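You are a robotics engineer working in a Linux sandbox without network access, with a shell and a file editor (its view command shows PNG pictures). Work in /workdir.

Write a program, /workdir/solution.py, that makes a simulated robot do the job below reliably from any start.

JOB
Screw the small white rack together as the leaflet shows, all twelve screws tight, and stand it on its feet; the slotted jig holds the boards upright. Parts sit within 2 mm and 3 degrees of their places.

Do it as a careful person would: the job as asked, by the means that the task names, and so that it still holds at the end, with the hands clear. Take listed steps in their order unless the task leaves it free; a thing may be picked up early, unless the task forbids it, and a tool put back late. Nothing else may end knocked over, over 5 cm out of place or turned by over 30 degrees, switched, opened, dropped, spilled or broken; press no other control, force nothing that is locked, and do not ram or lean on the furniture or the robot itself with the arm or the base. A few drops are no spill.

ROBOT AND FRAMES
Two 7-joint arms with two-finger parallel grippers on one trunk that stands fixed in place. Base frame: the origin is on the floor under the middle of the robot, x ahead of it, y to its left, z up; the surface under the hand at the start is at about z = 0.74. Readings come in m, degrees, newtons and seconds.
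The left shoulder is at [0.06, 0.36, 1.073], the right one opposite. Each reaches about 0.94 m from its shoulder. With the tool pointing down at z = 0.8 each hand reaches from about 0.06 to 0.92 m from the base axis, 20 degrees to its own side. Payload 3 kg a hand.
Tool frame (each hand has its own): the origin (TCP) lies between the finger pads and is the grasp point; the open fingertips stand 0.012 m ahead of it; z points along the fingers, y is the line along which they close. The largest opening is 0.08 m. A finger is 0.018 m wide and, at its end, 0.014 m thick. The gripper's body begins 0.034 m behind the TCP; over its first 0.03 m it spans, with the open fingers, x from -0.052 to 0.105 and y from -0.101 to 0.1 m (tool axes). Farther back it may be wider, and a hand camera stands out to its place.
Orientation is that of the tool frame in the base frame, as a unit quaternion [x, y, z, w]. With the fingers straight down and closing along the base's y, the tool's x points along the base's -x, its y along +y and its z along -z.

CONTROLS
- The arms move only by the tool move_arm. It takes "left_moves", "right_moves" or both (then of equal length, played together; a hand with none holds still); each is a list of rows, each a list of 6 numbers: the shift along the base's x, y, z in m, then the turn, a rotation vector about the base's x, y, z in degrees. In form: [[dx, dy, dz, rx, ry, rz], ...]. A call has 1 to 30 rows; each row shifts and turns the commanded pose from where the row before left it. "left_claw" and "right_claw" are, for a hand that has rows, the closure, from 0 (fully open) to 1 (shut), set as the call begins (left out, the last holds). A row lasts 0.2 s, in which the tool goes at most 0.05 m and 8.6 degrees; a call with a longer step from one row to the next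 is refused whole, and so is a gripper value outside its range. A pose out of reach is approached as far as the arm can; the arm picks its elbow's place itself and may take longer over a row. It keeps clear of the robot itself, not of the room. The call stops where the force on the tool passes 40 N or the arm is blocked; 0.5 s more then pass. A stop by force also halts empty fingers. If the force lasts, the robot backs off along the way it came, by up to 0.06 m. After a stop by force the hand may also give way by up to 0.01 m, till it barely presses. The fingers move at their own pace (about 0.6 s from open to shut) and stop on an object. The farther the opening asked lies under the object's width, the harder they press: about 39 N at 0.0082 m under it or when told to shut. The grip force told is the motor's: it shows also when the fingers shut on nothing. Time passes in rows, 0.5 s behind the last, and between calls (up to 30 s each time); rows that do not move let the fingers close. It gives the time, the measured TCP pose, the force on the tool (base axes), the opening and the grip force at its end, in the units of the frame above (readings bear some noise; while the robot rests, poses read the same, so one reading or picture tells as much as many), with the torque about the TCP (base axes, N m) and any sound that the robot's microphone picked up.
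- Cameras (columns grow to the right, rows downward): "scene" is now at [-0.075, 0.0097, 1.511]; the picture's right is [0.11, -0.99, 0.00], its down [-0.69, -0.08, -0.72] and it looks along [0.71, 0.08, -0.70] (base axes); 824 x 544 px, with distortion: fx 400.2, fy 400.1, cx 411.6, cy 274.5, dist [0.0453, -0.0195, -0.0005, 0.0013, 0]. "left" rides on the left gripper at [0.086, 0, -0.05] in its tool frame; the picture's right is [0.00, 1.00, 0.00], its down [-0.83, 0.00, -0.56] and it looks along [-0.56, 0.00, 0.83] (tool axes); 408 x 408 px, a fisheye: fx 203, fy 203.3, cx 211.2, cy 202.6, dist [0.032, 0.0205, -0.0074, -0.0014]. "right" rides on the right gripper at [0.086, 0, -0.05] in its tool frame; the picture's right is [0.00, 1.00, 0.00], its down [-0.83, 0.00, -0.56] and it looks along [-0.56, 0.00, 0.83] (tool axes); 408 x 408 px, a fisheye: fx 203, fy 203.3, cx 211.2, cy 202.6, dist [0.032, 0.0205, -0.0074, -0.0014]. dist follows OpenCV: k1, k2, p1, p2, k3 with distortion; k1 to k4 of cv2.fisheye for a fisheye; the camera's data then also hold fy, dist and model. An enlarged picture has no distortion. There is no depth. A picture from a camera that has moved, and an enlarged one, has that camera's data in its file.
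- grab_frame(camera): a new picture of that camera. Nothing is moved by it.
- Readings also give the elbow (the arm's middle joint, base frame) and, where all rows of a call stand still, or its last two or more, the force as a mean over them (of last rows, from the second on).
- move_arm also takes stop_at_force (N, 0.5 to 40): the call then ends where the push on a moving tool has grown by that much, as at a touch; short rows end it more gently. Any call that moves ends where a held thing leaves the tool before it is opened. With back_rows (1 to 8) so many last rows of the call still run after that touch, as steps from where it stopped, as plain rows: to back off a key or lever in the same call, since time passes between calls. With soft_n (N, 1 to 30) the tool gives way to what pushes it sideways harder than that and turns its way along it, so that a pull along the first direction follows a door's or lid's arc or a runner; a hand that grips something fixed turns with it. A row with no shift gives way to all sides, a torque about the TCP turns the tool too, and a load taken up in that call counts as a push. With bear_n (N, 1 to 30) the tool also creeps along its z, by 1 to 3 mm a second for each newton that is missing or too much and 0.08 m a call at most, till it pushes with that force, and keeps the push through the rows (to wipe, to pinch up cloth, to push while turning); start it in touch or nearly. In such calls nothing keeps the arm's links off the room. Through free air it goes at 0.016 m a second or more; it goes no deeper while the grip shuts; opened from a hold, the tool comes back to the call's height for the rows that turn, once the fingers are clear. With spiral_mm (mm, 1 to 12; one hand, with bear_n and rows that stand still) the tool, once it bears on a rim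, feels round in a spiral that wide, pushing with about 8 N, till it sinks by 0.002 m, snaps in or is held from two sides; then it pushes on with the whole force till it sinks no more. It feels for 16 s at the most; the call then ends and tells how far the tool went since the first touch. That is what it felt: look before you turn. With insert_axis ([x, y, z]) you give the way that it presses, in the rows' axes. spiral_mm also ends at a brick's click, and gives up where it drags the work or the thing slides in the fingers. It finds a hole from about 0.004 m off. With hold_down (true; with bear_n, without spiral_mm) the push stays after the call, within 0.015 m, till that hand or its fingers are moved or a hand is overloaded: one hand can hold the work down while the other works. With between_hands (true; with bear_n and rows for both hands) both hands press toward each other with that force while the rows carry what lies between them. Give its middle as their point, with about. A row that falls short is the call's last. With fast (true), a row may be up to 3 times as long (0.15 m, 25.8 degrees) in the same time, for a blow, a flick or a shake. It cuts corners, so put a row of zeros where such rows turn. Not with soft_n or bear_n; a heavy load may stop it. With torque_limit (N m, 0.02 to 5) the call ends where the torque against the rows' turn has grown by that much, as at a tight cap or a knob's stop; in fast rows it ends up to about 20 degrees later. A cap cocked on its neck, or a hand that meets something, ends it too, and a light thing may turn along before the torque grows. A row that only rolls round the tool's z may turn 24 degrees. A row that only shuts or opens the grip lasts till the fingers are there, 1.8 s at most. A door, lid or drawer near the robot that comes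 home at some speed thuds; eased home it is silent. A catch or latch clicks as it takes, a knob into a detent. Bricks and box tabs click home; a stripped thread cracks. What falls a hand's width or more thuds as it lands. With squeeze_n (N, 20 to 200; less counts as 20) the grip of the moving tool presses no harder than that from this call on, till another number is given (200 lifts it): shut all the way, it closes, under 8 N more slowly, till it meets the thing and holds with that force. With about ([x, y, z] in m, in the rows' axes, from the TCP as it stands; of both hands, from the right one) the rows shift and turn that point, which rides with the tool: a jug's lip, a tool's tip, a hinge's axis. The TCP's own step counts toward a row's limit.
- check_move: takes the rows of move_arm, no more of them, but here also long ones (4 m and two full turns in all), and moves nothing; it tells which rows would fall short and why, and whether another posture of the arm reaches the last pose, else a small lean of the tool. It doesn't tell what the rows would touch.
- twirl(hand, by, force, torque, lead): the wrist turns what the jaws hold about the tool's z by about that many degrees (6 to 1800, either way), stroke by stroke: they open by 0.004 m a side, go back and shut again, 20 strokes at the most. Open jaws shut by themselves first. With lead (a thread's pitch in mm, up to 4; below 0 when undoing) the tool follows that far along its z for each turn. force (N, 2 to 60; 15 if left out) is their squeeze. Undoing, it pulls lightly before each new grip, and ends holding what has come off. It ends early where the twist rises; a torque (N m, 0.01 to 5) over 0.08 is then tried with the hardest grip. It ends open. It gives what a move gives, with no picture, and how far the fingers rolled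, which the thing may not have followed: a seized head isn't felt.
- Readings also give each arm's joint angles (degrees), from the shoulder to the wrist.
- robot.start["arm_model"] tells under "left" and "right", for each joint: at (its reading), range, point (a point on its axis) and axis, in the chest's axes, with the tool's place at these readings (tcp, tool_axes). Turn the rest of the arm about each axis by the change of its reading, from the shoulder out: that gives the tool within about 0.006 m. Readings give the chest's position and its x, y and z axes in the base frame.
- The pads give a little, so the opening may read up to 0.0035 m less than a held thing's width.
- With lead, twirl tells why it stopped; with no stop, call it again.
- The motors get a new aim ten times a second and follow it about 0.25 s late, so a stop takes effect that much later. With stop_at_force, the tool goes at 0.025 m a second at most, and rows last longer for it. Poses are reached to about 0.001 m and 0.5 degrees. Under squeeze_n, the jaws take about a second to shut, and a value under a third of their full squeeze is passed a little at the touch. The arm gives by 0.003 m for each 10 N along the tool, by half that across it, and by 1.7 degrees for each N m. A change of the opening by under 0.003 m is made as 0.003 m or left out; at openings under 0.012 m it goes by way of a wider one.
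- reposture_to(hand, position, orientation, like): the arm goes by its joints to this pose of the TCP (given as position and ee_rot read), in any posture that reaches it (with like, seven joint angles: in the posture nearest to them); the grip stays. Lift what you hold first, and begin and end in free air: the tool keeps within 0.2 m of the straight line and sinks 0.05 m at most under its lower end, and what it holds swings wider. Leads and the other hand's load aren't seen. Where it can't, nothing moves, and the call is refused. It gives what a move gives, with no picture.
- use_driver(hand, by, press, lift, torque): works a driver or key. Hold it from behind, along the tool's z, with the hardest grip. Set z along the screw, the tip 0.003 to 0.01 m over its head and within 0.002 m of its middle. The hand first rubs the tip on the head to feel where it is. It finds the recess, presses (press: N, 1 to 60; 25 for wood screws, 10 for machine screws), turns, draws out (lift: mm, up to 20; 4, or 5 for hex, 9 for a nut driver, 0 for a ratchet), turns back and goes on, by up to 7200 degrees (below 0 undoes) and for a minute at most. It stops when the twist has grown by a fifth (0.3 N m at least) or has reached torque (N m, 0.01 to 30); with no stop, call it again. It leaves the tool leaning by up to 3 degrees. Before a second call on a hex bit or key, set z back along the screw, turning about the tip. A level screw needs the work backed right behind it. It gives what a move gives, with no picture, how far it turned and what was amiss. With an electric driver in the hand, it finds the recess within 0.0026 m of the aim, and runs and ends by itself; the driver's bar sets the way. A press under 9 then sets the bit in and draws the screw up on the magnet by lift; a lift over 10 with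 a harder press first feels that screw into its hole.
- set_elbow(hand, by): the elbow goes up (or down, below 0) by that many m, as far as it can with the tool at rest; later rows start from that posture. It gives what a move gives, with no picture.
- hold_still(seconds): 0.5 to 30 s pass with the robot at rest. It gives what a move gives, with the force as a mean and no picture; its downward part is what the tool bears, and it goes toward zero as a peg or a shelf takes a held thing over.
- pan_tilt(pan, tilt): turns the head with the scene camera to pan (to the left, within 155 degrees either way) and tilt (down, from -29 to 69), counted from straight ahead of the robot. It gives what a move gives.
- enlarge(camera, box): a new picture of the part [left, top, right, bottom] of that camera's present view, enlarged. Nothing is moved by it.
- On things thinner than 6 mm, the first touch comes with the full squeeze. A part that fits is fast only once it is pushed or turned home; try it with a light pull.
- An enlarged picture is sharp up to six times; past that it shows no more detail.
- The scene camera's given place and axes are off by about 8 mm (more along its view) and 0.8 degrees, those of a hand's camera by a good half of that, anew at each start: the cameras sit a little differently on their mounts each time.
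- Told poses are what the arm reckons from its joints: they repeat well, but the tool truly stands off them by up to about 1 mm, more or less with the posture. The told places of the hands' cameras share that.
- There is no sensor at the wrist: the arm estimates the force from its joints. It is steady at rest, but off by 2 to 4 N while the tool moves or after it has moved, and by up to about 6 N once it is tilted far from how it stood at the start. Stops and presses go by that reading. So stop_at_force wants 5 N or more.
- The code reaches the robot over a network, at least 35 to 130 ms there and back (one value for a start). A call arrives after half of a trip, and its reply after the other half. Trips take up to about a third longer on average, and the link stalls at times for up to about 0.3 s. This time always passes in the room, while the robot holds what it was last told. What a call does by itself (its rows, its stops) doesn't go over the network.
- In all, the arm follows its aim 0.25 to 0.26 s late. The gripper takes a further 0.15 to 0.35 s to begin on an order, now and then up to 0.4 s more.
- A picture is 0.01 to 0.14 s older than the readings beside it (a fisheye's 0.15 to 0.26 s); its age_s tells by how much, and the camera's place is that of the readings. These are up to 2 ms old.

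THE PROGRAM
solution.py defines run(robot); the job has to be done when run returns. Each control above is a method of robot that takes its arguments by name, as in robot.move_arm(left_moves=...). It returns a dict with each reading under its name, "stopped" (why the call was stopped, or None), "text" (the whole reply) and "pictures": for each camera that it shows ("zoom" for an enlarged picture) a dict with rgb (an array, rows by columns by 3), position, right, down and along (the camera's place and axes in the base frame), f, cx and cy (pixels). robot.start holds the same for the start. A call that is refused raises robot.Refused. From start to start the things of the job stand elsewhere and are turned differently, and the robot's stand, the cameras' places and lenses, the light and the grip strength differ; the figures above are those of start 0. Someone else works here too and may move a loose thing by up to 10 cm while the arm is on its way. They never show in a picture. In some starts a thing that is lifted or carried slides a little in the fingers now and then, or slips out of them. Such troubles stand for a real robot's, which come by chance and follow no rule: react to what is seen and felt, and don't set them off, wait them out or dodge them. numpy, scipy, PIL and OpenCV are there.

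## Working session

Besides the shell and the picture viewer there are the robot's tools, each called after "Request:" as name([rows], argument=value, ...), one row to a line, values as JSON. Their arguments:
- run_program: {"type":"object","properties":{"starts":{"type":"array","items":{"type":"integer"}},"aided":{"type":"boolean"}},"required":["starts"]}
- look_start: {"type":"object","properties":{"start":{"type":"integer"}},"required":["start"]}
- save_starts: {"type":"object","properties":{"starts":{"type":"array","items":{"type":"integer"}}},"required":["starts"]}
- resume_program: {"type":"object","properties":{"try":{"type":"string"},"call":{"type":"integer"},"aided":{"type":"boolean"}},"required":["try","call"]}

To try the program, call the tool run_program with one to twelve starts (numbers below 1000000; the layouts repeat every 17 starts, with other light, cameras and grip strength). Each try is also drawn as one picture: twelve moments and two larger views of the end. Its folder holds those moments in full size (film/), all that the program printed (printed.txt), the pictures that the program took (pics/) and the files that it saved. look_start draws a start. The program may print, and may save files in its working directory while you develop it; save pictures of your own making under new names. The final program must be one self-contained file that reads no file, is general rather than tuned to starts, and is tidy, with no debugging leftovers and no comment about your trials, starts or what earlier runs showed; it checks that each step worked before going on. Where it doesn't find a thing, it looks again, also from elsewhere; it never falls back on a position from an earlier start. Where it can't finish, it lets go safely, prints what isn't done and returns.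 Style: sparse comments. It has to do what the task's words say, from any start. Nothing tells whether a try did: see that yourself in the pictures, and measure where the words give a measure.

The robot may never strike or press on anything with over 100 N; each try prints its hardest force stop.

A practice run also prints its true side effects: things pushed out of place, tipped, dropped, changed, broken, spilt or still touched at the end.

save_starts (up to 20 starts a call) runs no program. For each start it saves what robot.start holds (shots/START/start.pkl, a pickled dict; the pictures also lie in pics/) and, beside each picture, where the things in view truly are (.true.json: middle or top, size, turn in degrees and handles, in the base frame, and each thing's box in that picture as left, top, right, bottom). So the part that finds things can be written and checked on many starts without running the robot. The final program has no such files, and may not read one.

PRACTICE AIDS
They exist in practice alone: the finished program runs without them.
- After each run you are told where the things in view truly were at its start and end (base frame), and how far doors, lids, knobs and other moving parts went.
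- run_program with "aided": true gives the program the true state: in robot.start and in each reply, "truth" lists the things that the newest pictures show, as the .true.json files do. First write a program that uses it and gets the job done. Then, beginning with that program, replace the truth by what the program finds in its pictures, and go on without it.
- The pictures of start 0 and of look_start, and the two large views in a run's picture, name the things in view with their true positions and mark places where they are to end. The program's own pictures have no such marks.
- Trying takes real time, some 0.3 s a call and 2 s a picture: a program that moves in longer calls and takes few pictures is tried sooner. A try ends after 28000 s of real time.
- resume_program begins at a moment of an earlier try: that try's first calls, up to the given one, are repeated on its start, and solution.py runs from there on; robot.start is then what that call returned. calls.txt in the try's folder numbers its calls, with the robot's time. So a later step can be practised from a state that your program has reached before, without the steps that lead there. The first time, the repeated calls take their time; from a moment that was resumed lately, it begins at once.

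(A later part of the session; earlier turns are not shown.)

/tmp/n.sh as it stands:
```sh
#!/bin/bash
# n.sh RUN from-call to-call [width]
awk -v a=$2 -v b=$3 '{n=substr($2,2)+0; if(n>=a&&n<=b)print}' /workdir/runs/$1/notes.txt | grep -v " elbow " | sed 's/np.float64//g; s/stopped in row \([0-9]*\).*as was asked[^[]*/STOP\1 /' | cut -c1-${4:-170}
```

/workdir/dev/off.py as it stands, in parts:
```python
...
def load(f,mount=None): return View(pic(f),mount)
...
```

```bash
cd /workdir; sed -n 260,510p src/i_screws.py; cat src/j_driving.py
```

```text
            arm.move(pose + Z * 0.016, step=0.012)
            arm.release(min(arm.width + 0.009, OPEN))
            arm.move(pose + Z * lowest, step=0.003, feel=True, stop_at_force=10)
            arm.back_off(Z * 0.03, step=0.012)

    def put_aside(self, screw):
        """Lay the pinched screw where it can be pinched directly."""
        arm = self.right
        place, pose = self.free_lane(lying(0 * X, 0).R @ arm.grip.R.T)
        self.travel(arm, pose + Z * 0.025, margin=0.005)
        arm.move(pose + Z * 0.005, step=0.012)
        arm.move(pose - Z * 0.004, step=0.003, feel=True, stop_at_force=6)
        self.let_go_of_screw(arm.width + 0.009)
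        screw.pose = place
        self.spot(screw, 0.03)
        self.note('laid')
        self.settled()

    def strokes(self, screw):
        """Ways to roll a screw or shove its head with the driver's bit, as (cost, the driver's path, the screw's pose then)."""
        walls, start = self.others(self.driver, *self.screws), screw.pose
        neighbours = sum((thing.solid for thing in self.screws if thing is not screw), Boxes())
        gear = DRIVER.solid + self.right.hand(DRIVER_GRIP, 0.042, load=False)
        leeway = min(0.003, SCREW.solid.at(start + Z * 0.005).gap(walls) - 1e-4)
        outward = level(heading(start.p - self.right.links.shoulder))
        leans = [spin(np.cross(outward, Z) * lean) @ spin(Z * self.holder.pose.yaw) for lean in (0, 6, 12, 18)]
        R = next((R for R in leans if self.right.links.easy(Pose(start.p + outward * 0.025 + Z * 0.1, R) @ DRIVER_GRIP)
                  is not None), leans[-1])
        for sign, (cost, depth, landing) in itertools.product((1, -1), LANDINGS):
            path, height = [], start(-Z * depth)[2] - 0.0022
            for angle, behind in [(0, landing)] + [(angle, 0.0046) for angle in range(6, 80, 6)]:
                end = rolled(start, sign * angle)
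                bit = rolled(end, -sign * np.degrees(behind / (APEX - depth)))(-Z * depth)
                height = height if angle else max(height, self.floor_at(bit) + 0.0008)
                path.append(Pose(bit, R).at_height(height))
                if (gear.at(path[-1] + Z * 0.003).gap(walls) < 0 or SCREW.solid.at(end + Z * 0.005).gap(walls) < leeway
                        or self.right.links.easy(path[-1] @ DRIVER_GRIP) is None
                        or not angle and (DRIVER.solid.at(path[0]).gap(neighbours) < -0.001 or height > bit[2])):
                    break
                cost += 0.05 + 1.5 * (angle > 0 and SCREW.solid.at(end).gap(neighbours) < 0.001)
                if angle and angle % 12 == 0:
                    yield cost, list(path), self.rest(end, 0.1)
        for turn, aside in itertools.product((-15, 15), (0, 0.001)):
            way = level(heading(-start.R[:, 2]) + turn)
            first = start.p + start.R[:, 2] * 0.007 + np.cross(Z, way) * aside * np.sign(turn) - Z * 0.0025
            path = [Pose(first + way * far, R) for far in np.arange(0, 0.045, 0.004)]
            if all(gear.at(pose + Z * 0.003).gap(walls) > -0.0005 for pose in path):
                yield 14 + 500 * aside, path, self.rest(start + way * 0.025, 0.1)

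    def plan_stroke(self, screw):
        """The stroke after which a screw is easiest to pinch, if that beats pinching it now."""
        plan = self.plan_pinch(screw, False)
        start, best, limit = screw.pose, None, plan[0] - 1 if plan else 60
        for cost, path, end in sorted(self.strokes(screw), key=lambda stroke: stroke[0]):
            screw.pose = end
            cost += 4 * sum(path[0].apart(done)[0] < 0.004 for done in self.raked)
            plan = self.plan_pinch(screw, False, limit=min(limit - cost, 20))
            nearer = np.subtract(*(np.linalg.norm(pose.p - self.right.links.shoulder) for pose in (start, end)))
            cost += plan[0] if plan else 35 - nearer / 0.004
            if cost < limit:
                best, limit = (cost, path, end), cost
        screw.pose = start
        return best

    def rake(self, screws):
        """Roll screws out of corners with the driver's bit; tells whether any could be."""
        arm, paths = self.right, []
        for screw in screws:
            if not stands(screw.pose) and (stroke := self.plan_stroke(screw)):
                self.note('stroke', round(stroke[0], 1), len(stroke[1]), self.holder.pose.local(screw.pose.p).round(3))
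                paths.append(stroke[1])
                screw.pose, self.counted = stroke[2], False
        if not paths:
            return False
        self.raked += [path[0] for path in paths]
        self.persist(self.take_driver)
        try:
            for path in paths:
                path = [arm.carrying(pose) for pose in path]
                self.travel(arm, path[0] + Z * 0.03, margin=0.003)
                arm.move(path[0] + Z * 0.008, step=0.012, rest=2)
                arm.settle(path[0] + Z * 0.008, arm.grip.p, 1)
                slip = arm.aim.p - path[0].p - Z * 0.008
                if not arm.move(arm.aim - Z * 0.008, step=0.003, feel=True, stop_at_force=6):
                    self.note('raked', arm.move(*(Pose(pose.p + slip, arm.aim.R) for pose in path[1:]), step=0.002, feel=True, stop_at_force=8))
                arm.back_off(Z * 0.03, step=0.012)
        finally:
            self.persist(self.return_driver)
        return True

    def cheapest(self, screws, direct, limit):
        """The screw that is easiest to pinch, with the tool's pose and the opening; or None."""
        best = None
        for screw in sorted(screws, key=lambda screw: -screw.pose.p[2]):
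            if limit > 0.5 and (plan := self.plan_pinch(screw, direct, limit=limit)):
                best, limit = (screw, *plan[1:]), plan[0]
        if best:
            self.note('cost', direct, round(limit, 1), self.holder.pose.local(best[0].pose.p).round(3))
        return best

    def free_up(self, screws, insist=True):
        """Move one of the screws, or one in their way, to a lane, or else roll them; tells whether anything was done."""
        near = [other for other in self.screws if other in screws or other.pose.p[2] < self.table + BLOCK
                and any(other.solid.gap(screw.solid) < 0.02 for screw in screws)]
        plan = self.cheapest(screws, False, FAIR / 2) or self.cheapest(near, False, FAIR)
        if insist and not plan:
            if len(self.raked) < 24 and self.rake(screws):
                return True
            plan = self.cheapest(screws, False, 25)
        if plan:
            self.pinch(*plan)
            self.put_aside(plan[0])
        return bool(plan)

    def gather_screws(self):
        """Take away the screws that the rack would keep the hand from."""
        rack = RACK_SPACE.at(self.work_place) + JIG.solid.at(self.jig_home or self.jig.pose)
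        for _ in range(16):
            self.update_screws()
            awkward = [screw for screw in self.screws if self.holder.pose.local(screw.pose(TIP / 2))[1] > -0.02
                       and self.failed_at(screw.pose) < 5 and not self.plan_pinch(screw, True, rack)]
            if not self.free_up(awkward, self.jig_home is not None):
                break
        self.park(self.right)

    def pivot(self):
        """Swing the pinched screw upright by drawing it over an edge of the holder's block."""
        arm, holder, head = self.right, self.holder.pose, self.right.grip.p
        for x, y, turn in ((-0.1375, 0, 0), (-0.1375, -0.045, 0), (-0.1375, 0.045, 0), (-0.0925, -0.09, 90)):
            edge, yaw = holder([x, y, BLOCK]), holder.yaw + turn
            path = [Pose.holding(head, edge - level(yaw) * back + Z * up, attitude(yaw, tilt)) for back, up, tilt in (
                (0.032, 0.008, -33), (0.022, 0.01, -33), (0.014, 0.017, -33), (0.002, 0.021, -33), (0.002, 0.021, CARRY_TILT))]
            if all(arm.links.easy(pose) is not None and arm.hand(pose, load=False).gap(self.obstacles()) > 0.002 for pose in path):
                break
        else:
            raise Trouble('no edge of the holder is free')
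        self.travel(arm, path[0] + Z * 0.025, margin=0.004)
        arm.raise_elbow()
        arm.move(path[0], step=0.012)
        arm.move(*path[1:], step=0.004, turn=6, about=head)
        arm.move(arm.aim + Z * 0.025 - level(yaw) * 0.004, step=0.012)
        arm.grip = Pose(head, attitude(0, CARRY_TILT).T)
        self.note('pivoted', arm.joints)

    def take_screw(self):
        """Bring a screw upright into the right hand."""
        for _ in range(8):
            self.update_screws()
            if plan := self.cheapest(self.screws, True, 3.5):
                screw, upright = plan[0], stands(plan[0].pose)
                laid_out = screw.pose.p[2] > self.table + BLOCK
                self.pinch(*plan)
                if (0.005 if laid_out else 0.0063) < self.right.width < 0.0085:
                    if not upright:
                        self.pivot()
                    return screw
                if upright:
                    raise Trouble('the screw is not held by its head')
                self.put_aside(screw)
            elif not self.free_up(self.screws):
                self.counted = False
                break
        raise Trouble('no screw is within reach')


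# ---------------------------------------------------------------- setting screws

class Fitter(Picker):
    """Stands the screws in their holes."""

    def __init__(self, robot):
        super().__init__(robot)
        self.frame_moved = False

    def watch(self, point):
        """Put the left camera where it sees the point from the side."""
        arm = self.left
        for yaw, tilt, distance in itertools.product((-80, -65), (35, 25, 45), (0.34, 0.42)):
            pose = viewpoint(point, yaw, tilt, 70 - tilt, distance)
            if self.room(arm, [pose], self.obstacles() + self.right.body(), OPEN) > 0.02:
                if arm.aim.apart(pose)[0] > 0.005:
                    self.travel(arm, pose, OPEN, 0.015, rest=2)
                return
        raise Trouble('the left camera cannot get a side view')

    def views_of_hole(self, hole, points):
        """Pictures from both hands, shifted so that they show the hole at its place, and their shifts."""
        views, shifts = [arm.look(points) for arm in (self.right, self.left)], []
        for view in views:
            pixel = find_hole(view, Pose(hole), COUNTERSINK, 0.008)
            if pixel is None:
                self.frame_moved = True
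                raise Trouble('the hole is not where it was')
            ray = view.rays(pixel)
            shifts.append(np.cross(ray, np.cross(hole - view.pose.p, ray)))
            view.pose = view.pose + shifts[-1]
        self.note('shifts', np.ravel(shifts) * 1e3)
        return views, shifts

    def straighten(self, R, hole):
        """The attitude that holds the screw as upright as there is room for, and how deep it can then go."""
        arm, boxes = self.right, self.obstacles()
        lean = spin_of(spin_between(R @ arm.grip.R[:, 2], Z))
        for left, depth in ((0, 0.013), (0, 0.01), (4, 0.009), (8, 0.008)):
            turned = spin(lean * max(0, 1 - left / (np.linalg.norm(lean) + 1e-9))) @ R
            pose = Pose.holding(arm.grip(TIP), hole - Z * depth, turned)
            if arm.hand(pose, 0.016, False).gap(boxes) > 0.001 and arm.links.easy(pose, 1) is not None:
                return turned, depth
        raise Trouble('the screw does not hang upright')

    def set_screw(self, index):
        """Stand a screw in a hole of the frame."""
        if self.frame_moved:
            self.update_screws()
            self.park(self.right)
            self.sight(self.left, self.frame, FROM_ABOVE, FLAT)
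            self.frame_moved = False
        arm, hole = self.right, self.frame.pose(HOLES[index])
        self.watch(self.frame.pose(HOLES[index] * X))
        screw = self.take_screw()
        self.watch(self.frame.pose(HOLES[index] * X))
        self.travel(arm, self.upright_over(hole, SCREW_LENGTH + 0.02, 0.033), margin=0.005)
        arm.move(arm.aim - Z * 0.012, step=0.008, rest=2)
        for _ in range(3):
            views, shifts = self.views_of_hole(hole, np.vstack([screw.corners(0.005), hole - Z * 0.008]))
            tool = views[0].tool + shifts[0]
            pose, score = fit_screw(views, tool @ arm.grip, arm.hand(tool, load=False),
                                    reaches=(0.005, 0.0025, 0.0012, 0.0008), unseen=0.7)
            self.note('in hand', round(score, 2), (pose.p - (tool @ arm.grip).p) * 1e3, spin_of(pose.R @ (tool @ arm.grip).R.T))
            if score < 0.55:
                raise Trouble('the screw is not in the fingers')
            arm.grip = tool.inverse() @ pose
            tip = arm.grip(TIP)
            R, deepest = self.straighten(tool.R, hole)
            arm.settle(Pose.holding(tip, hole - shifts[0] + Z * 0.003, R), tip)
            arm.move(arm.aim - Z * (0.003 + deepest), step=0.003, feel=True, stop_at_force=7)
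            depth = hole[2] - shifts[0][2] - arm.told(tip)[2]
            self.note('in', depth * 1e3, deepest)
            if depth > 0.65 * deepest:
                break
            arm.back_off(Z * (depth + 0.008), step=0.005, rest=2)
        else:
            raise Trouble('the screw does not go into its hole')
        self.let_go_of_screw(0.016)
        self.things.remove(screw)
        self.loose.append(index)
        self.used += 1
        self.settled()


# ---------------------------------------------------------------- driving screws

RECESS, BIT_RADIUS = 0.003, 0.0029
AROUND = [(0, 0), (-1, 0), (1, 0), (0, 1), (0, -1), (-1.4, 1.2), (1.4, -1.2), (1.4, 1.2), (-1.4, -1.2)]
HOLE_RIM, HEAD_RIM = (COUNTERSINK, 3, 115), (HEAD_RADIUS, 65, 180)


def rim_marks(view, disc, pose, reach, cover):
    """Marks on a dark disc, given as its radius and the span of angles from the camera's side that are free."""
    near = heading(pose.local(view.pose.p))
    spokes = np.array([level(near + sign * angle) for angle in range(*disc[1:], 6) for sign in (-1, 1)])
    return trace(view, pose, spokes * disc[0], np.cross(Z, spokes), reach, cover, dark=True)


def find_rim(views, place, disc):
    pose, share, _ = refine(disc, views, Pose(place), FREE[:len(views) + 1], (0.003, 0.0015, 0.0006), rim_marks)
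    return pose.p if share > 0.65 else None


def find_stud(views, hole):
    """Where a hole and the head of the screw in it are, as the second of two views shows them."""
    places = [find_rim([view], hole, HOLE_RIM) for view in views]
    if any(place is None for place in places):
        raise Trouble('the hole is not where it was')
    views[0].pose += places[1] - places[0]
    for height in (0.0145, 0.009, 0.003):
        head = find_rim(views, places[1] + Z * height, HEAD_RIM)
        if head is not None and np.linalg.norm((head - places[1])[:2]) < 0.0035:
            return places[1], head
    raise Trouble('no screw shows in the hole')


def find_bit(view, pose, pitch=0.0002):
    """A point on the ray to the tip of a bit near the pose, which shows dark before the white frame."""
    side = unit(np.cross(Z, pose.local(view.pose.p)))
    points = grid(pose @ Pose(R=np.c_[side, Z, np.cross(side, Z)]), (0.011, 0.024), pitch)
    plan = cv2.GaussianBlur(view.plan(points)[..., 2], (0, 0), 1)
    y, x = np.mgrid[-15:33, -25:26] * pitch
    outside = abs(x) - np.minimum(0.0003 + 0.42 * y, BIT_RADIUS)
    score = 1.0
    for sign in (-1, 1):
        light, dark = ((sign * x >= 0) & (abs(outside - band) < 0.0006) for band in (0.0006, -0.0006))
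        dark &= y > 0
        score *= np.maximum(cv2.matchTemplate(plan, np.float32(light / light.sum() - dark / dark.sum()), cv2.TM_CCORR), 0)
    _, contrast, _, (column, row) = cv2.minMaxLoc(score)
    if contrast < 0.2 ** 2:
        raise Trouble('the tip of the bit does not show')
    return points[row + 15, column + 25]


class Driller(Fitter):
    """Works the electric driver."""

    def around(self, step):
        yaw = self.driver.pose.yaw
        return [(level(yaw) * along + level(yaw + 90) * across) * step for along, across in AROUND]

    def gauge_bit(self, rung):
        """Measure where the bit's tip is in the hand: by a picture of it before a rung, and by a touch on that."""
        arm = self.right
        hover = self.upright_over(rung, PROUD + 0.014, 0.035)
        tip, ray = hover(arm.grip.p), hover.R @ (arm.grip.p - arm.mount.p)
        self.travel(arm, hover + (rung - tip + ray * (tip - rung)[2] / ray[2]), margin=0.005, rest=2)
        view = arm.look(self.driver.pose(Boxes([(-0.012, 0.012), (-0.012, 0.012), (-0.005, 0.015)]).corners()))
        ray = view.tool.local(find_bit(view, view.tool @ arm.grip)) - arm.mount.p

        def place_tip(longer):
            axis = arm.grip.R[:, 2]
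            tip = arm.mount.p + ray * ((arm.grip.p - arm.mount.p) @ axis - longer) / (ray @ axis)
            self.note('bit', arm.grip.local(tip) * 1e3)
            arm.grip = Pose(tip, spin_between(arm.grip.p, tip) @ arm.grip.R)

        place_tip(0)
        above = Pose.holding(arm.grip.p, rung + Z * 0.008, arm.aim.R)
        if not (arm.move(above + Z * 0.012, above, step=0.005, feel=True, stop_at_force=6)
                or arm.move(above - Z * 0.02, step=0.0015, feel=True, stop_at_force=6)):
            raise Trouble('the frame is not felt under the bit')
        longer = arm.exact()(arm.grip.p)[2] - rung[2]
        arm.back_off(Z * (PROUD + 0.014), step=0.015)
        if abs(longer) > 0.012:
            raise Trouble('the frame is not felt under the bit')
        place_tip(longer)

    def look_at_stud(self, index, sides=(0.07, 0)):
        arm, views, expected = self.right, [], self.frame.pose(HOLES[index])
        hover = self.upright_over(expected, PROUD + 0.014, 0.035)
        for side in sides:
            self.travel(arm, hover - hover.R[:, 1] * side, margin=0.005, rest=2)
            views.append(arm.look(expected + STUD.grown(0.01).corners()))
        hole, head = find_stud(views, expected)
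        self.note('stud', index, (hole - expected) * 1e3, (head - hole) * 1e3)
        self.frame.pose += (hole - expected) / 2
        return hole, head

    def seat_bit(self, head):
        arm = self.right
        for offset in self.around(0.0012)[:5]:
            arm.move(arm.aim + (head + offset + Z * 0.003 - self.bit()), step=0.008, rest=2)
            self.aim_bit(head + offset + Z * 0.003)
            arm.move(arm.aim - Z * 0.006, step=0.002, rest=5, bear_n=5, **DOWN)
            depth = head[2] - self.bit()[2]
            self.note('seat', (self.bit() - head) * 1e3, arm.force)
            if RECESS / 2 < depth < RECESS + 0.003:
                return
            arm.back_off(Z * (depth + 0.003), step=0.003)
            if depth > RECESS:
                break
        arm.move(arm.aim + Z * 0.012)
        raise Trouble('the bit does not find the recess')

    def start_screw(self, pilot):
        """Hang a screw that stands beside its pilot hole over it by the bit's magnet, and press till it bites."""
        arm, start = self.right, self.bit()[2]
        for offset in self.around(0.0013):
            arm.back_off(Z * 0.004, step=0.002, rest=2)
            self.aim_bit(np.r_[pilot[:2], start + 0.001] + offset)
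            arm.move(arm.aim - Z * 0.002, arm.aim - Z * 0.004 - level(self.driver.pose.yaw) * 0.001, step=0.001)
            arm.move(rest=10, bear_n=12, **DOWN)
            self.note('pressed', (self.bit() - pilot) * 1e3, arm.force)
            if self.bit()[2] < start - 0.002:
                return
        arm.back_off(Z * 0.008, step=0.002)
        raise Trouble('the screw does not bite')

    def run_driver(self, depth):
        """Press on the seated driver, which starts it, till it stalls; gives the height of its tip then."""
        arm = self.right
        arm.move(arm.aim - Z * depth, step=0.0006, bear_n=24, **DOWN)
        for _ in range(8):
            last = self.bit()[2]
            arm.move(rest=8, bear_n=28, **DOWN)
            self.note('run', (self.bit()[2] - self.frame.pose.p[2]) * 1e3, arm.force, arm.reading('wrist_torque'))
            if self.bit()[2] > last - 0.0003:
                break
        stalled = self.bit()[2]
        arm.back_off(Z * 0.012, step=0.004)
        arm.move(arm.aim + Z * 0.022)
        return stalled

    def drive(self, index):
        """Drive a screw till the driver stalls with its head flush."""
        self.take_driver()
        if self.frame_moved:
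            self.sight(self.right, self.frame, PAST_DRIVER, FLAT)
        self.frame_moved = True
        self.gauge_bit(self.frame.pose(HOLES[index] * X))
        hole, head = self.look_at_stud(index)
        self.frame_moved, proud = False, head[2] - hole[2]
        if proud < 0.005 and index not in self.begun:
            self.loose.remove(index)
            self.used, self.counted = self.used - 1, False
            return
        self.seat_bit(head)
        if proud > PROUD - 0.0015:
            self.start_screw(hole + self.misses[index] * (not self.tight))
        self.begun.add(index)
        sunk = hole[2] - self.run_driver(min(proud, PROUD - 0.003))
        self.frame_moved = True
        hole, head = self.look_at_stud(index, (0, 0.07))
        self.frame_moved = False
        if sunk < RECESS - 0.0015 or head[2] > hole[2] + 0.0022:
            raise Trouble('the screw does not go home')
        self.loose.remove(index)
        self.tight.append(index)

    def screw_frame(self):
        """Fix the frame that lies on the boards, from the bottom board to the top one."""
        self.begun = set()
        for _ in range(4):
            for index in sorted(range(len(HOLES)), key=lambda k: self.frame.pose(HOLES[k]) @ [0.3, 1, 0]):
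                if index not in self.loose + self.tight:
                    self.persist(self.set_screw, index, tries=8)
            self.park(self.left)
            for index in sorted(self.loose):
                self.persist(self.drive, index, tries=6)
                if index not in self.tight:
                    break
            self.persist(self.return_driver)
            if len(self.tight) == len(HOLES):
                return
        raise Trouble('screws keep falling out of their holes')
```

```bash
cd /workdir; for r in 51 52 59 55; do echo == $r; grep -n "clings" runs/050_start$r/notes.txt | head -5; done; ls runs/050_start52; sed -n 1,80p dev/b.sh; cat dev/*.py | grep -n "class Log" | head; ls dev
```

```text
== 51
346:1209.1 #927 the screw clings to a finger; trying again
383:1381.5 #1046 the screw clings to a finger; trying again
== 52
387:1446.0 #1032 the screw clings to a finger; trying again
== 59
241:1006.5 #710 the screw clings to a finger; trying again
== 55
207: 755.4 #550 the screw clings to a finger; trying again
calls.txt
ck_1.pkl
ck_10.pkl
ck_11.pkl
ck_2.pkl
ck_3.pkl
ck_4.pkl
ck_5.pkl
ck_6.pkl
ck_7.pkl
ck_8.pkl
ck_9.pkl
film
film.png
log.pkl
notes.txt
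pics
printed.txt
solution.py
#!/bin/bash
# b.sh [checkpoint.pkl] <<< code : all src + dev helpers + CK + stdin -> solution.py
cd /workdir; { cat src/[a-y]_*.py dev/rec.py; if [ -n "$1" ]; then python -c "import base64,zlib,sys;print('CK=zlib.decompress(base64.b64decode(%r))'%base64.b64encode(zlib.compress(open('$1','rb').read())).decode())"; fi; cat -; } > solution.py; python -m py_compile solution.py
b.sh
bench0.py
e.sh
ed.py
fake.py
full.sh
kin0.py
layouts.py
lib0.py
mont.py
more0.py
off.py
old_i.py
r.sh
rec.py
show.py
view0.py
x.sh
```

```bash
cd /workdir; cat dev/rec.py; cat dev/off.py; sed -n 1020,1040p runs/050_start52/calls.txt | cut -c1-260; /tmp/n.sh 050_start52 1010 1040 220
```

```text
import pickle,time,io,sys,types,base64,zlib,traceback
np.set_printoptions(precision=4,suppress=True,linewidth=170)
class Recorder:
    """dev only: keeps pictures, with tags, and truth"""
    def __init__(s,robot,n=0): s.r=robot; s.start=robot.start; s.Refused=robot.Refused; s.log=[]; s.tag=''; s.truth=[]; s.n=n; s.job=None
    def __getattr__(s,name):
        def f(**k):
            s.n+=1
            r=getattr(s.r,name)(**k)
            if 'truth' in r: s.truth=r['truth']
            s.last=r
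            if name=='enlarge' and s.job is not None:
                j=s.job; s.log.append(dict(tag=s.tag,cam=k['camera'],n=s.n,truth=r.get('truth'),t=j.state['t'],
                    mount=(j.scene_fix if k['camera']=='scene' else getattr(j,k['camera']).mount).__dict__,
                    things=[(t.shape.name,t.pose.p,t.pose.R) for t in j.things],width={a.side:a.width for a in(j.left,j.right)}))
            return r
        return f
def _named():
    d={k:v for k,v in globals().items() if isinstance(v,(type,Shape)) and not k.startswith('_') and (isinstance(v,Shape) or v.__module__==Pose.__module__)}
    d.update({'FRAMES0':FRAMES[0],'FRAMES1':FRAMES[1]}); return d
class _P(pickle.Pickler):
    def persistent_id(s,o):
        if isinstance(o,Recorder): return 'rec'
        return s.ids.get(id(o))
def checkpoint(job,name):
    f=io.BytesIO(); p=_P(f,2); p.ids={id(v):k for k,v in _named().items()}
    state,lens=job.state,job.lens
    job.state={k:v for k,v in state.items() if k!='pictures'}
    job.lens={c:{k:(v.shape if k=='rgb' else v) for k,v in l.items()} for c,l in lens.items()}
    p.dump((job.robot.n,job)); job.state,job.lens=state,lens
    open(f'ck_{name}.pkl','wb').write(f.getvalue()); job.note('CK',name); savelog(job)
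def savelog(job): pickle.dump(job.robot.log,open('log.pkl','wb'))
def restore(robot,data):
    rec=Recorder(robot); d=_named()
    class U(pickle.Unpickler):
        def persistent_load(s,k): return rec if k=='rec' else d[k]
    rec.n,job=U(io.BytesIO(data)).load(); rec.job=job
    for l in job.lens.values(): l['rgb']=np.zeros(l['rgb'],np.uint8)
    return job
def fresh(robot,cls):
    rec=Recorder(robot); rec.job=cls(rec); return rec.job
def tru(job,word):
    for t in job.robot.truth:
        if word in t['name'] and 'size' in t: print('   T',t['name'],t['centre'],t['yaw'],t['tilt'])
def guarded(job,f):
    try: f()
    except Exception: traceback.print_exc(limit=-4,file=sys.stdout)
    savelog(job)
def trn(job,word,near,r=0.03):
    for t in job.robot.truth:
        if word in t['name'] and 'size' in t and np.linalg.norm(np.array(t['centre'])-near)<r: print('   T',t['name'],t['centre'],'tilt',t['tilt'])
def _note(self,*words):
    with open('notes.txt','a') as f: print(f'{self.state["t"]:6.1f} #{self.robot.n}',*words,file=f)
Bench.note=_note
import sys,glob,json,pickle,time,os
src=''.join(open(f).read() for f in sorted(glob.glob('/workdir/src/[a-y]_*.py')))
open('/tmp/built.py','w').write(src); exec(compile(src,'/tmp/built.py','exec'))
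np.set_printoptions(precision=4,suppress=True,linewidth=170)
def pic(f):
    z=json.load(open(f[:-4]+'.json')); z['rgb']=cv2.imread(f)[:,:,::-1].copy(); return z
def load(f,mount=None): return View(pic(f),mount)
def bgr(log,gain=1): return np.clip((np.exp(log)-12)*gain,0,255).astype(np.uint8)[:,:,::-1].copy()
def tile(ims,cols,out='/tmp/a.png',sc=1):
    ims=[cv2.cvtColor(i,cv2.COLOR_GRAY2BGR) if i.ndim==2 else i for i in ims]
    if sc!=1: ims=[cv2.resize(i,None,fx=sc,fy=sc,interpolation=cv2.INTER_AREA if sc<1 else cv2.INTER_CUBIC) for i in ims]
    H=max(i.shape[0] for i in ims); W=max(i.shape[1] for i in ims); M=np.zeros((-(-len(ims)//cols)*H,cols*W,3),np.uint8)
    for k,i in enumerate(ims): M[k//cols*H:k//cols*H+i.shape[0],k%cols*W:k%cols*W+i.shape[1]]=i
    cv2.imwrite(out,M)
def truth(layout):
    T={}
    for c in('scene','left','right'):
        for t in json.load(open(f'/workdir/shots/{layout}/pics/000_{c}.true.json'))['things']: T[(t['name'],tuple(t['centre']))]=t
    return list(T.values())
def draw(im,v,segs,col=(0,255,0)):
    for s in segs:
        a,b=v.project(np.array(s[:2]))*8
        if max(abs(a).max(),abs(b).max())<1e6: cv2.line(im,tuple(int(x) for x in a),tuple(int(x) for x in b),col,1,cv2.LINE_AA,3)
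    return im
exec(open('/workdir/dev/rec.py').read())
class _Dummy:
    start={}; Refused=Exception
def ck(f): return restore(_Dummy(),open(f,'rb').read())
def runviews(run):
    """[(log entry, View)] of a run folder"""
    L=pickle.load(open(f'{run}/log.pkl','rb')); fs=sorted(glob.glob(f'{run}/pics/*zoom.png'),key=lambda f:int(os.path.basename(f).split('_')[0]))
    fs=fs[-len(L):] if len(fs)>len(L) else fs; out=[]
    for l,f in zip(L,fs):
        if l['cam']=='scene': v=load(f); v.pose=v.pose@Pose(**l['mount'])
        else: v=load(f,Pose(**l['mount']))
        l['file']=f; out.append((l,v))
    return out
1020 1433.0 s move_arm
1021 1436.1 s move_arm
1022 1437.5 s move_arm
1023 1437.6 s enlarge
1024 1437.7 s enlarge
1025 1437.8 s enlarge
1026 1439.0 s move_arm
1027 1439.1 s enlarge
1028 1440.3 s move_arm
1029 1442.0 s move_arm
1030 1443.2 s move_arm
1031 1444.4 s move_arm
1032 1446.0 s move_arm
1033 1446.8 s move_arm
1034 1447.6 s set_elbow
1035 1450.5 s move_arm
1036 1451.7 s move_arm
1037 1452.7 s move_arm
1038 1453.4 s move_arm
1039 1454.6 s move_arm
1040 1455.8 s move_arm
1417.0 #1010 spot 1.0 [-0.089   0.0902  0.    ] 0
1421.5 #1014 down [-0.2113 -0.6543 -0.2473]
1424.3 #1016 width 0.0062
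1433.0 #1020 pivoted [ 12.3  23.5  -2.8 144.7  14.  -13.1  -4.7]
1437.5 #1024 shifts [ 0.659  -1.2556  0.3864 -0.0699  0.0909 -0.2963]
1437.5 #1024 in hand 0.71 [ 2.504   1.0162 -0.807 ] [ 0.709   2.5489 -0.0168]
1442.0 #1029 in 13.720703295867832 0.013
1446.0 #1032 the screw clings to a finger; trying again
```

```bash
cd /workdir; cat > /tmp/a1.py <<'E'
import pickle,glob,collections
import numpy as np
C=collections.Counter()
for run in sorted(glob.glob('/workdir/runs/050_*')):
    L=pickle.load(open(f'{run}/log.pkl','rb')); last=None
    for l in L:
        w=l['width']['right']
        if w<0.002 and (w,l['t'])!=last: C[w]+=1
        last=(w,l['t'])
print(sorted(C.items()))
E
python /tmp/a1.py; grep -h " width " runs/050_*/notes.txt runs/049_*/notes.txt | awk '{print $4}' | sort -g | uniq -c | head -20;  sed -n 1040,1060p runs/050_start52/calls.txt | cut -c1-260; /tmp/n.sh 050_start52 1032 1140 220; cat runs/050_start52/printed.txt | tail
```

```text
[(0.0, 1052), (0.0002, 1), (0.0003, 1)]
     17 0.0
      2 0.0007
      1 0.0008
      2 0.0024
      1 0.0025
      9 0.0027
     13 0.0028
      2 0.0029
      2 0.003
      1 0.0031
      1 0.0056
      1 0.0057
      9 0.0059
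      6 0.006
      6 0.0061
     46 0.0062
     61 0.0063
     39 0.0064
     39 0.0065
     65 0.0066
1040 1455.8 s move_arm
1041 1456.9 s set_elbow
1042 1459.6 s move_arm
1043 1459.7 s enlarge
1044 1459.7 s enlarge
1045 1459.8 s enlarge
1046 1459.9 s enlarge
1047 1461.7 s move_arm
1048 1461.8 s enlarge
1049 1461.9 s enlarge
1050 1462.0 s enlarge
1051 1462.0 s enlarge
1052 1462.9 s set_elbow
1053 1464.9 s move_arm
1054 1465.0 s enlarge
1055 1465.1 s enlarge
1056 1465.2 s enlarge
1057 1465.3 s enlarge
1058 1479.1 s set_elbow
1059 1482.1 s move_arm
1060 1482.2 s enlarge
1446.0 #1032 the screw clings to a finger; trying again
1464.9 #1057 edges holder 425 0.65 [ 0.7295 -0.3074  0.7386] [0.   0.   0.32]
1464.9 #1057 holes holder 12 1.0 [ 0.7298 -0.3072  0.7388] [0.   0.   0.24]
1490.4 #1078 screws 2 [((0.023), (-0.033), (0.012), -48), ((0.038), (-0.056), (0.012), -69)]
1490.4 #1078 cost False 4.4 [ 0.023 -0.033  0.012]
1490.4 #1078 pinch [[0.0, 4.0, 10.0], [-21.0, -15.0, 17.0]] -7
1524.3 #1080 spot 0.85 [1.8344 0.8976 0.    ] -2
1528.8 #1084 down [ 0.0418 -0.1981  1.4427]
1531.5 #1086 width 0.0064
1539.3 #1093 spot 1.0 [0.4476 0.1228 0.    ] -10
1539.3 #1093 laid
1539.3 #1093 cost True 1.0 [-0.079  0.012  0.032]
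1539.3 #1093 pinch [[1.0, 0.0, 8.0], [-29.0, -0.0, 10.0]] -10
1541.0 #1095 spot 1.0 [0.1216 0.075  0.    ] 1
1545.5 #1099 down [ 0.5453 -0.3273  0.1201]
1548.1 #1101 width 0.0066
1556.6 #1105 pivoted [ 13.4  23.4  -5.5 144.8   6.  -13.    2.5]
1561.8 #1109 shifts [ 0.8417 -1.3456  0.5824 -0.135   0.0739 -0.2983]
1561.8 #1109 in hand 0.66 [ 0.7961  0.5307 -0.7724] [2.5885 0.2676 0.0565]
1564.6 #1113 the right arm fell short by 13 mm, 1 degrees; trying again
1570.5 #1116 the right arm fell short by 13 mm, 1 degrees; trying again
1587.2 #1139 edges holder 493 0.7 [ 0.7296 -0.307   0.7392] [0.   0.   0.26]
1587.2 #1139 holes holder 12 1.0 [ 0.7299 -0.307   0.7393] [0.   0.   0.23]
1587.2 #1139 screws 2 [((0.038), (-0.056), (0.012), -69), ((-0.103), (0.011), (0.032), -16)]
1587.2 #1139 cost True 2.0 [-0.103  0.011  0.032]
1587.2 #1139 pinch [[1.0, 0.0, 8.0], [-29.0, 0.0, 10.0]] -16
    j.persist(step,tries=tries)
    ~~~~~~~~~^^^^^^^^^^^^^^^^^^
  File "solution.py", line 1159, in persist
    return step(*arguments)
  File "solution.py", line 2298, in screw_frame
    self.persist(self.set_screw, index, tries=8)
    ~~~~~~~~~~~~^^^^^^^^^^^^^^^^^^^^^^^^^^^^^^^^
  File "solution.py", line 1162, in persist
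    raise Failure(trouble) from None
<run_path>.Failure: no screw is within reach
```

```bash
cd /workdir; grep -H -B6 -A4 " width 0.000[78]" runs/050_*/notes.txt runs/049_*/notes.txt | sed 's/np.float64//g; s/notes.txt//' | cut -c1-190; for a in "51 925" "51 1044" "59 708" "55 548"; do set -- $a; echo == $a; sed -n "$2,$(($2+14))p" runs/050_start$1/calls.txt | tr '\n' ';'; echo; done
```

```text
runs/050_start53/- 549.2 #332 laid
runs/050_start53/- 549.2 #332 cost False 8.0 [0.014 0.03  0.012]
runs/050_start53/- 549.2 #332 pinch [[0.0, -14.0, 10.0], [-4.0, 16.0, 9.0]] 0
runs/050_start53/- 553.0 #333 elbow [ -10.4   33.1   18.6  120.3  -35.8   19.4 -142.4] [   1.3   31.4    7.7  121.6  -20.8   16.5 -152.8] [  11.5441   31.019    -1.338   122.2074   -6.5911  
runs/050_start53/- 558.9 #335 spot 0.62 [3.9569 0.4647 0.    ] 13
runs/050_start53/- 563.7 #339 down [0.779  0.1238 1.3715]
runs/050_start53/: 567.7 #341 width 0.0007
runs/050_start53/- 568.8 #342 elbow [ 35.5  57.5 -24.3  81.   27.2  35.2   2.6] [ 31.9  56.1 -19.5  81.5  20.7  34.    6. ] [16.9036 53.8943 -1.1638 81.9499 -4.818  32.4782 20.    ] [0.  0. 
runs/050_start53/- 569.9 #343 the screw slipped from the right hand; trying again
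runs/050_start53/- 573.0 #346 elbow [ 32.7  51.8 -20.6  83.3  19.6  36.6   6.3] [ 26.7  50.3 -13.   83.7  10.1  35.4  11.5] [16.5663 49.467  -0.6756 83.6915 -5.186  35.1693 20.    ] [ 0.  -0
runs/050_start53/- 580.2 #361 edges holder 439 0.65 [ 0.7804 -0.1998  0.7385] [ 0.    0.   -0.22]
--
runs/050_start60/-1361.7 #981 in hand 0.69 [-1.3686  0.2359 -0.9424] [-21.1557  -8.3851  -0.3537]
runs/050_start60/-1367.0 #986 in 12.504907636031959 0.013
runs/050_start60/-1373.7 #991 cost True 0.8 [-0.141 -0.115  0.005]
runs/050_start60/-1373.7 #991 pinch [[-2.0, 0.0, 7.0], [-32.0, -3.0, 9.0]] 14
runs/050_start60/-1377.2 #993 spot 1.0 [-0.3033  0.3685  0.    ] -1
runs/050_start60/-1381.4 #997 down [0.6177 0.2588 8.9434]
runs/050_start60/:1383.9 #999 width 0.0008
runs/050_start60/-1391.7 #1006 spot 0.17 [ 0.0101 -1.2716  0.    ] 0
runs/050_start60/-1391.7 #1006 the screw is not where it was; trying again
runs/050_start60/-1393.8 #1008 elbow [ 21.2  39.3 -11.  103.1  10.7  38.9   4.6] [ 21.2  39.3 -11.  103.1  10.7  38.9   4.6] [ 11.1986  38.5367  -0.3632 103.427   -0.2559  38.4611  11.    ] 
runs/050_start60/-1401.6 #1023 edges holder 510 0.63 [ 0.7799 -0.2502  0.7391] [0.   0.   0.01]
--
runs/049_start53/-1029.9 #600 holes holder 150 0.99 [ 0.7806 -0.2008  0.7385] [ 0.    0.   -0.03]
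runs/049_start53/-1029.9 #600 screws 12 [((-0.115), (-0.022), (0.038), -180), ((-0.077), (-0.049), (0.032), -8), ((-0.118), (-0.049), (0.032), 2), ((0.025), (-0.055), (0.012), 92), ((0.014),
runs/049_start53/-1029.9 #600 cost False 7.0 [0.014 0.031 0.012]
runs/049_start53/-1029.9 #600 pinch [[0.0, -14.0, 10.0], [-4.0, 16.0, 10.0]] 0
runs/049_start53/-1045.2 #602 spot 0.7 [ 1.5491 -0.1427  0.    ] 5
runs/049_start53/-1049.9 #606 down [ 1.3041 -0.1955  1.2851]
runs/049_start53/:1053.9 #608 width 0.0007
runs/049_start53/-1053.9 #608 the fingers missed the screw; trying again
runs/049_start53/-1062.0 #624 edges holder 1714 0.62 [ 0.7804 -0.2002  0.7386] [ 0.    0.   -0.13]
runs/049_start53/-1062.0 #624 holes holder 150 1.0 [ 0.7807 -0.2001  0.7388] [ 0.    0.   -0.09]
runs/049_start53/-1076.0 #625 stopped in row 10 (right hand): the held thing left the tool; the commanded pose is now the measured one; trying again
== 51 925
925 1206.6 s move_arm;926 1207.8 s move_arm;927 1209.1 s move_arm;928 1209.9 s move_arm;929 1210.8 s set_elbow;930 1213.5 s move_arm;931 1214.7 s move_arm;932 1215.7 s move_arm;933 1216.5 s move_arm;934 1217.6 s move_arm;935 1218.8 s move_arm;936 1219.8 s set_elbow;937 1222.7 s move_arm;938 1222.8 s enlarge;939 1222.9 s enlarge;
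== 51 1044
1044 1378.7 s move_arm;1045 1379.9 s move_arm;1046 1381.5 s move_arm;1047 1382.3 s move_arm;1048 1383.5 s set_elbow;1049 1386.2 s move_arm;1050 1387.4 s move_arm;1051 1388.4 s move_arm;1052 1389.2 s move_arm;1053 1390.3 s move_arm;1054 1391.3 s move_arm;1055 1392.5 s set_elbow;1056 1395.4 s move_arm;1057 1395.5 s enlarge;1058 1395.6 s enlarge;
== 59 708
708 1004.0 s move_arm;709 1005.2 s move_arm;710 1006.5 s move_arm;711 1007.3 s move_arm;712 1008.1 s set_elbow;713 1011.3 s move_arm;714 1012.4 s move_arm;715 1013.4 s move_arm;716 1014.2 s move_arm;717 1015.3 s move_arm;718 1016.3 s move_arm;719 1017.3 s set_elbow;720 1020.1 s move_arm;721 1020.2 s enlarge;722 1020.2 s enlarge;
== 55 548
548 752.9 s move_arm;549 754.1 s move_arm;550 755.4 s move_arm;551 756.2 s move_arm;552 757.1 s set_elbow;553 759.8 s move_arm;554 760.9 s move_arm;555 761.9 s move_arm;556 762.6 s move_arm;557 763.8 s move_arm;558 765.2 s move_arm;559 766.2 s set_elbow;560 768.9 s move_arm;561 768.9 s enlarge;562 769.0 s enlarge;
```

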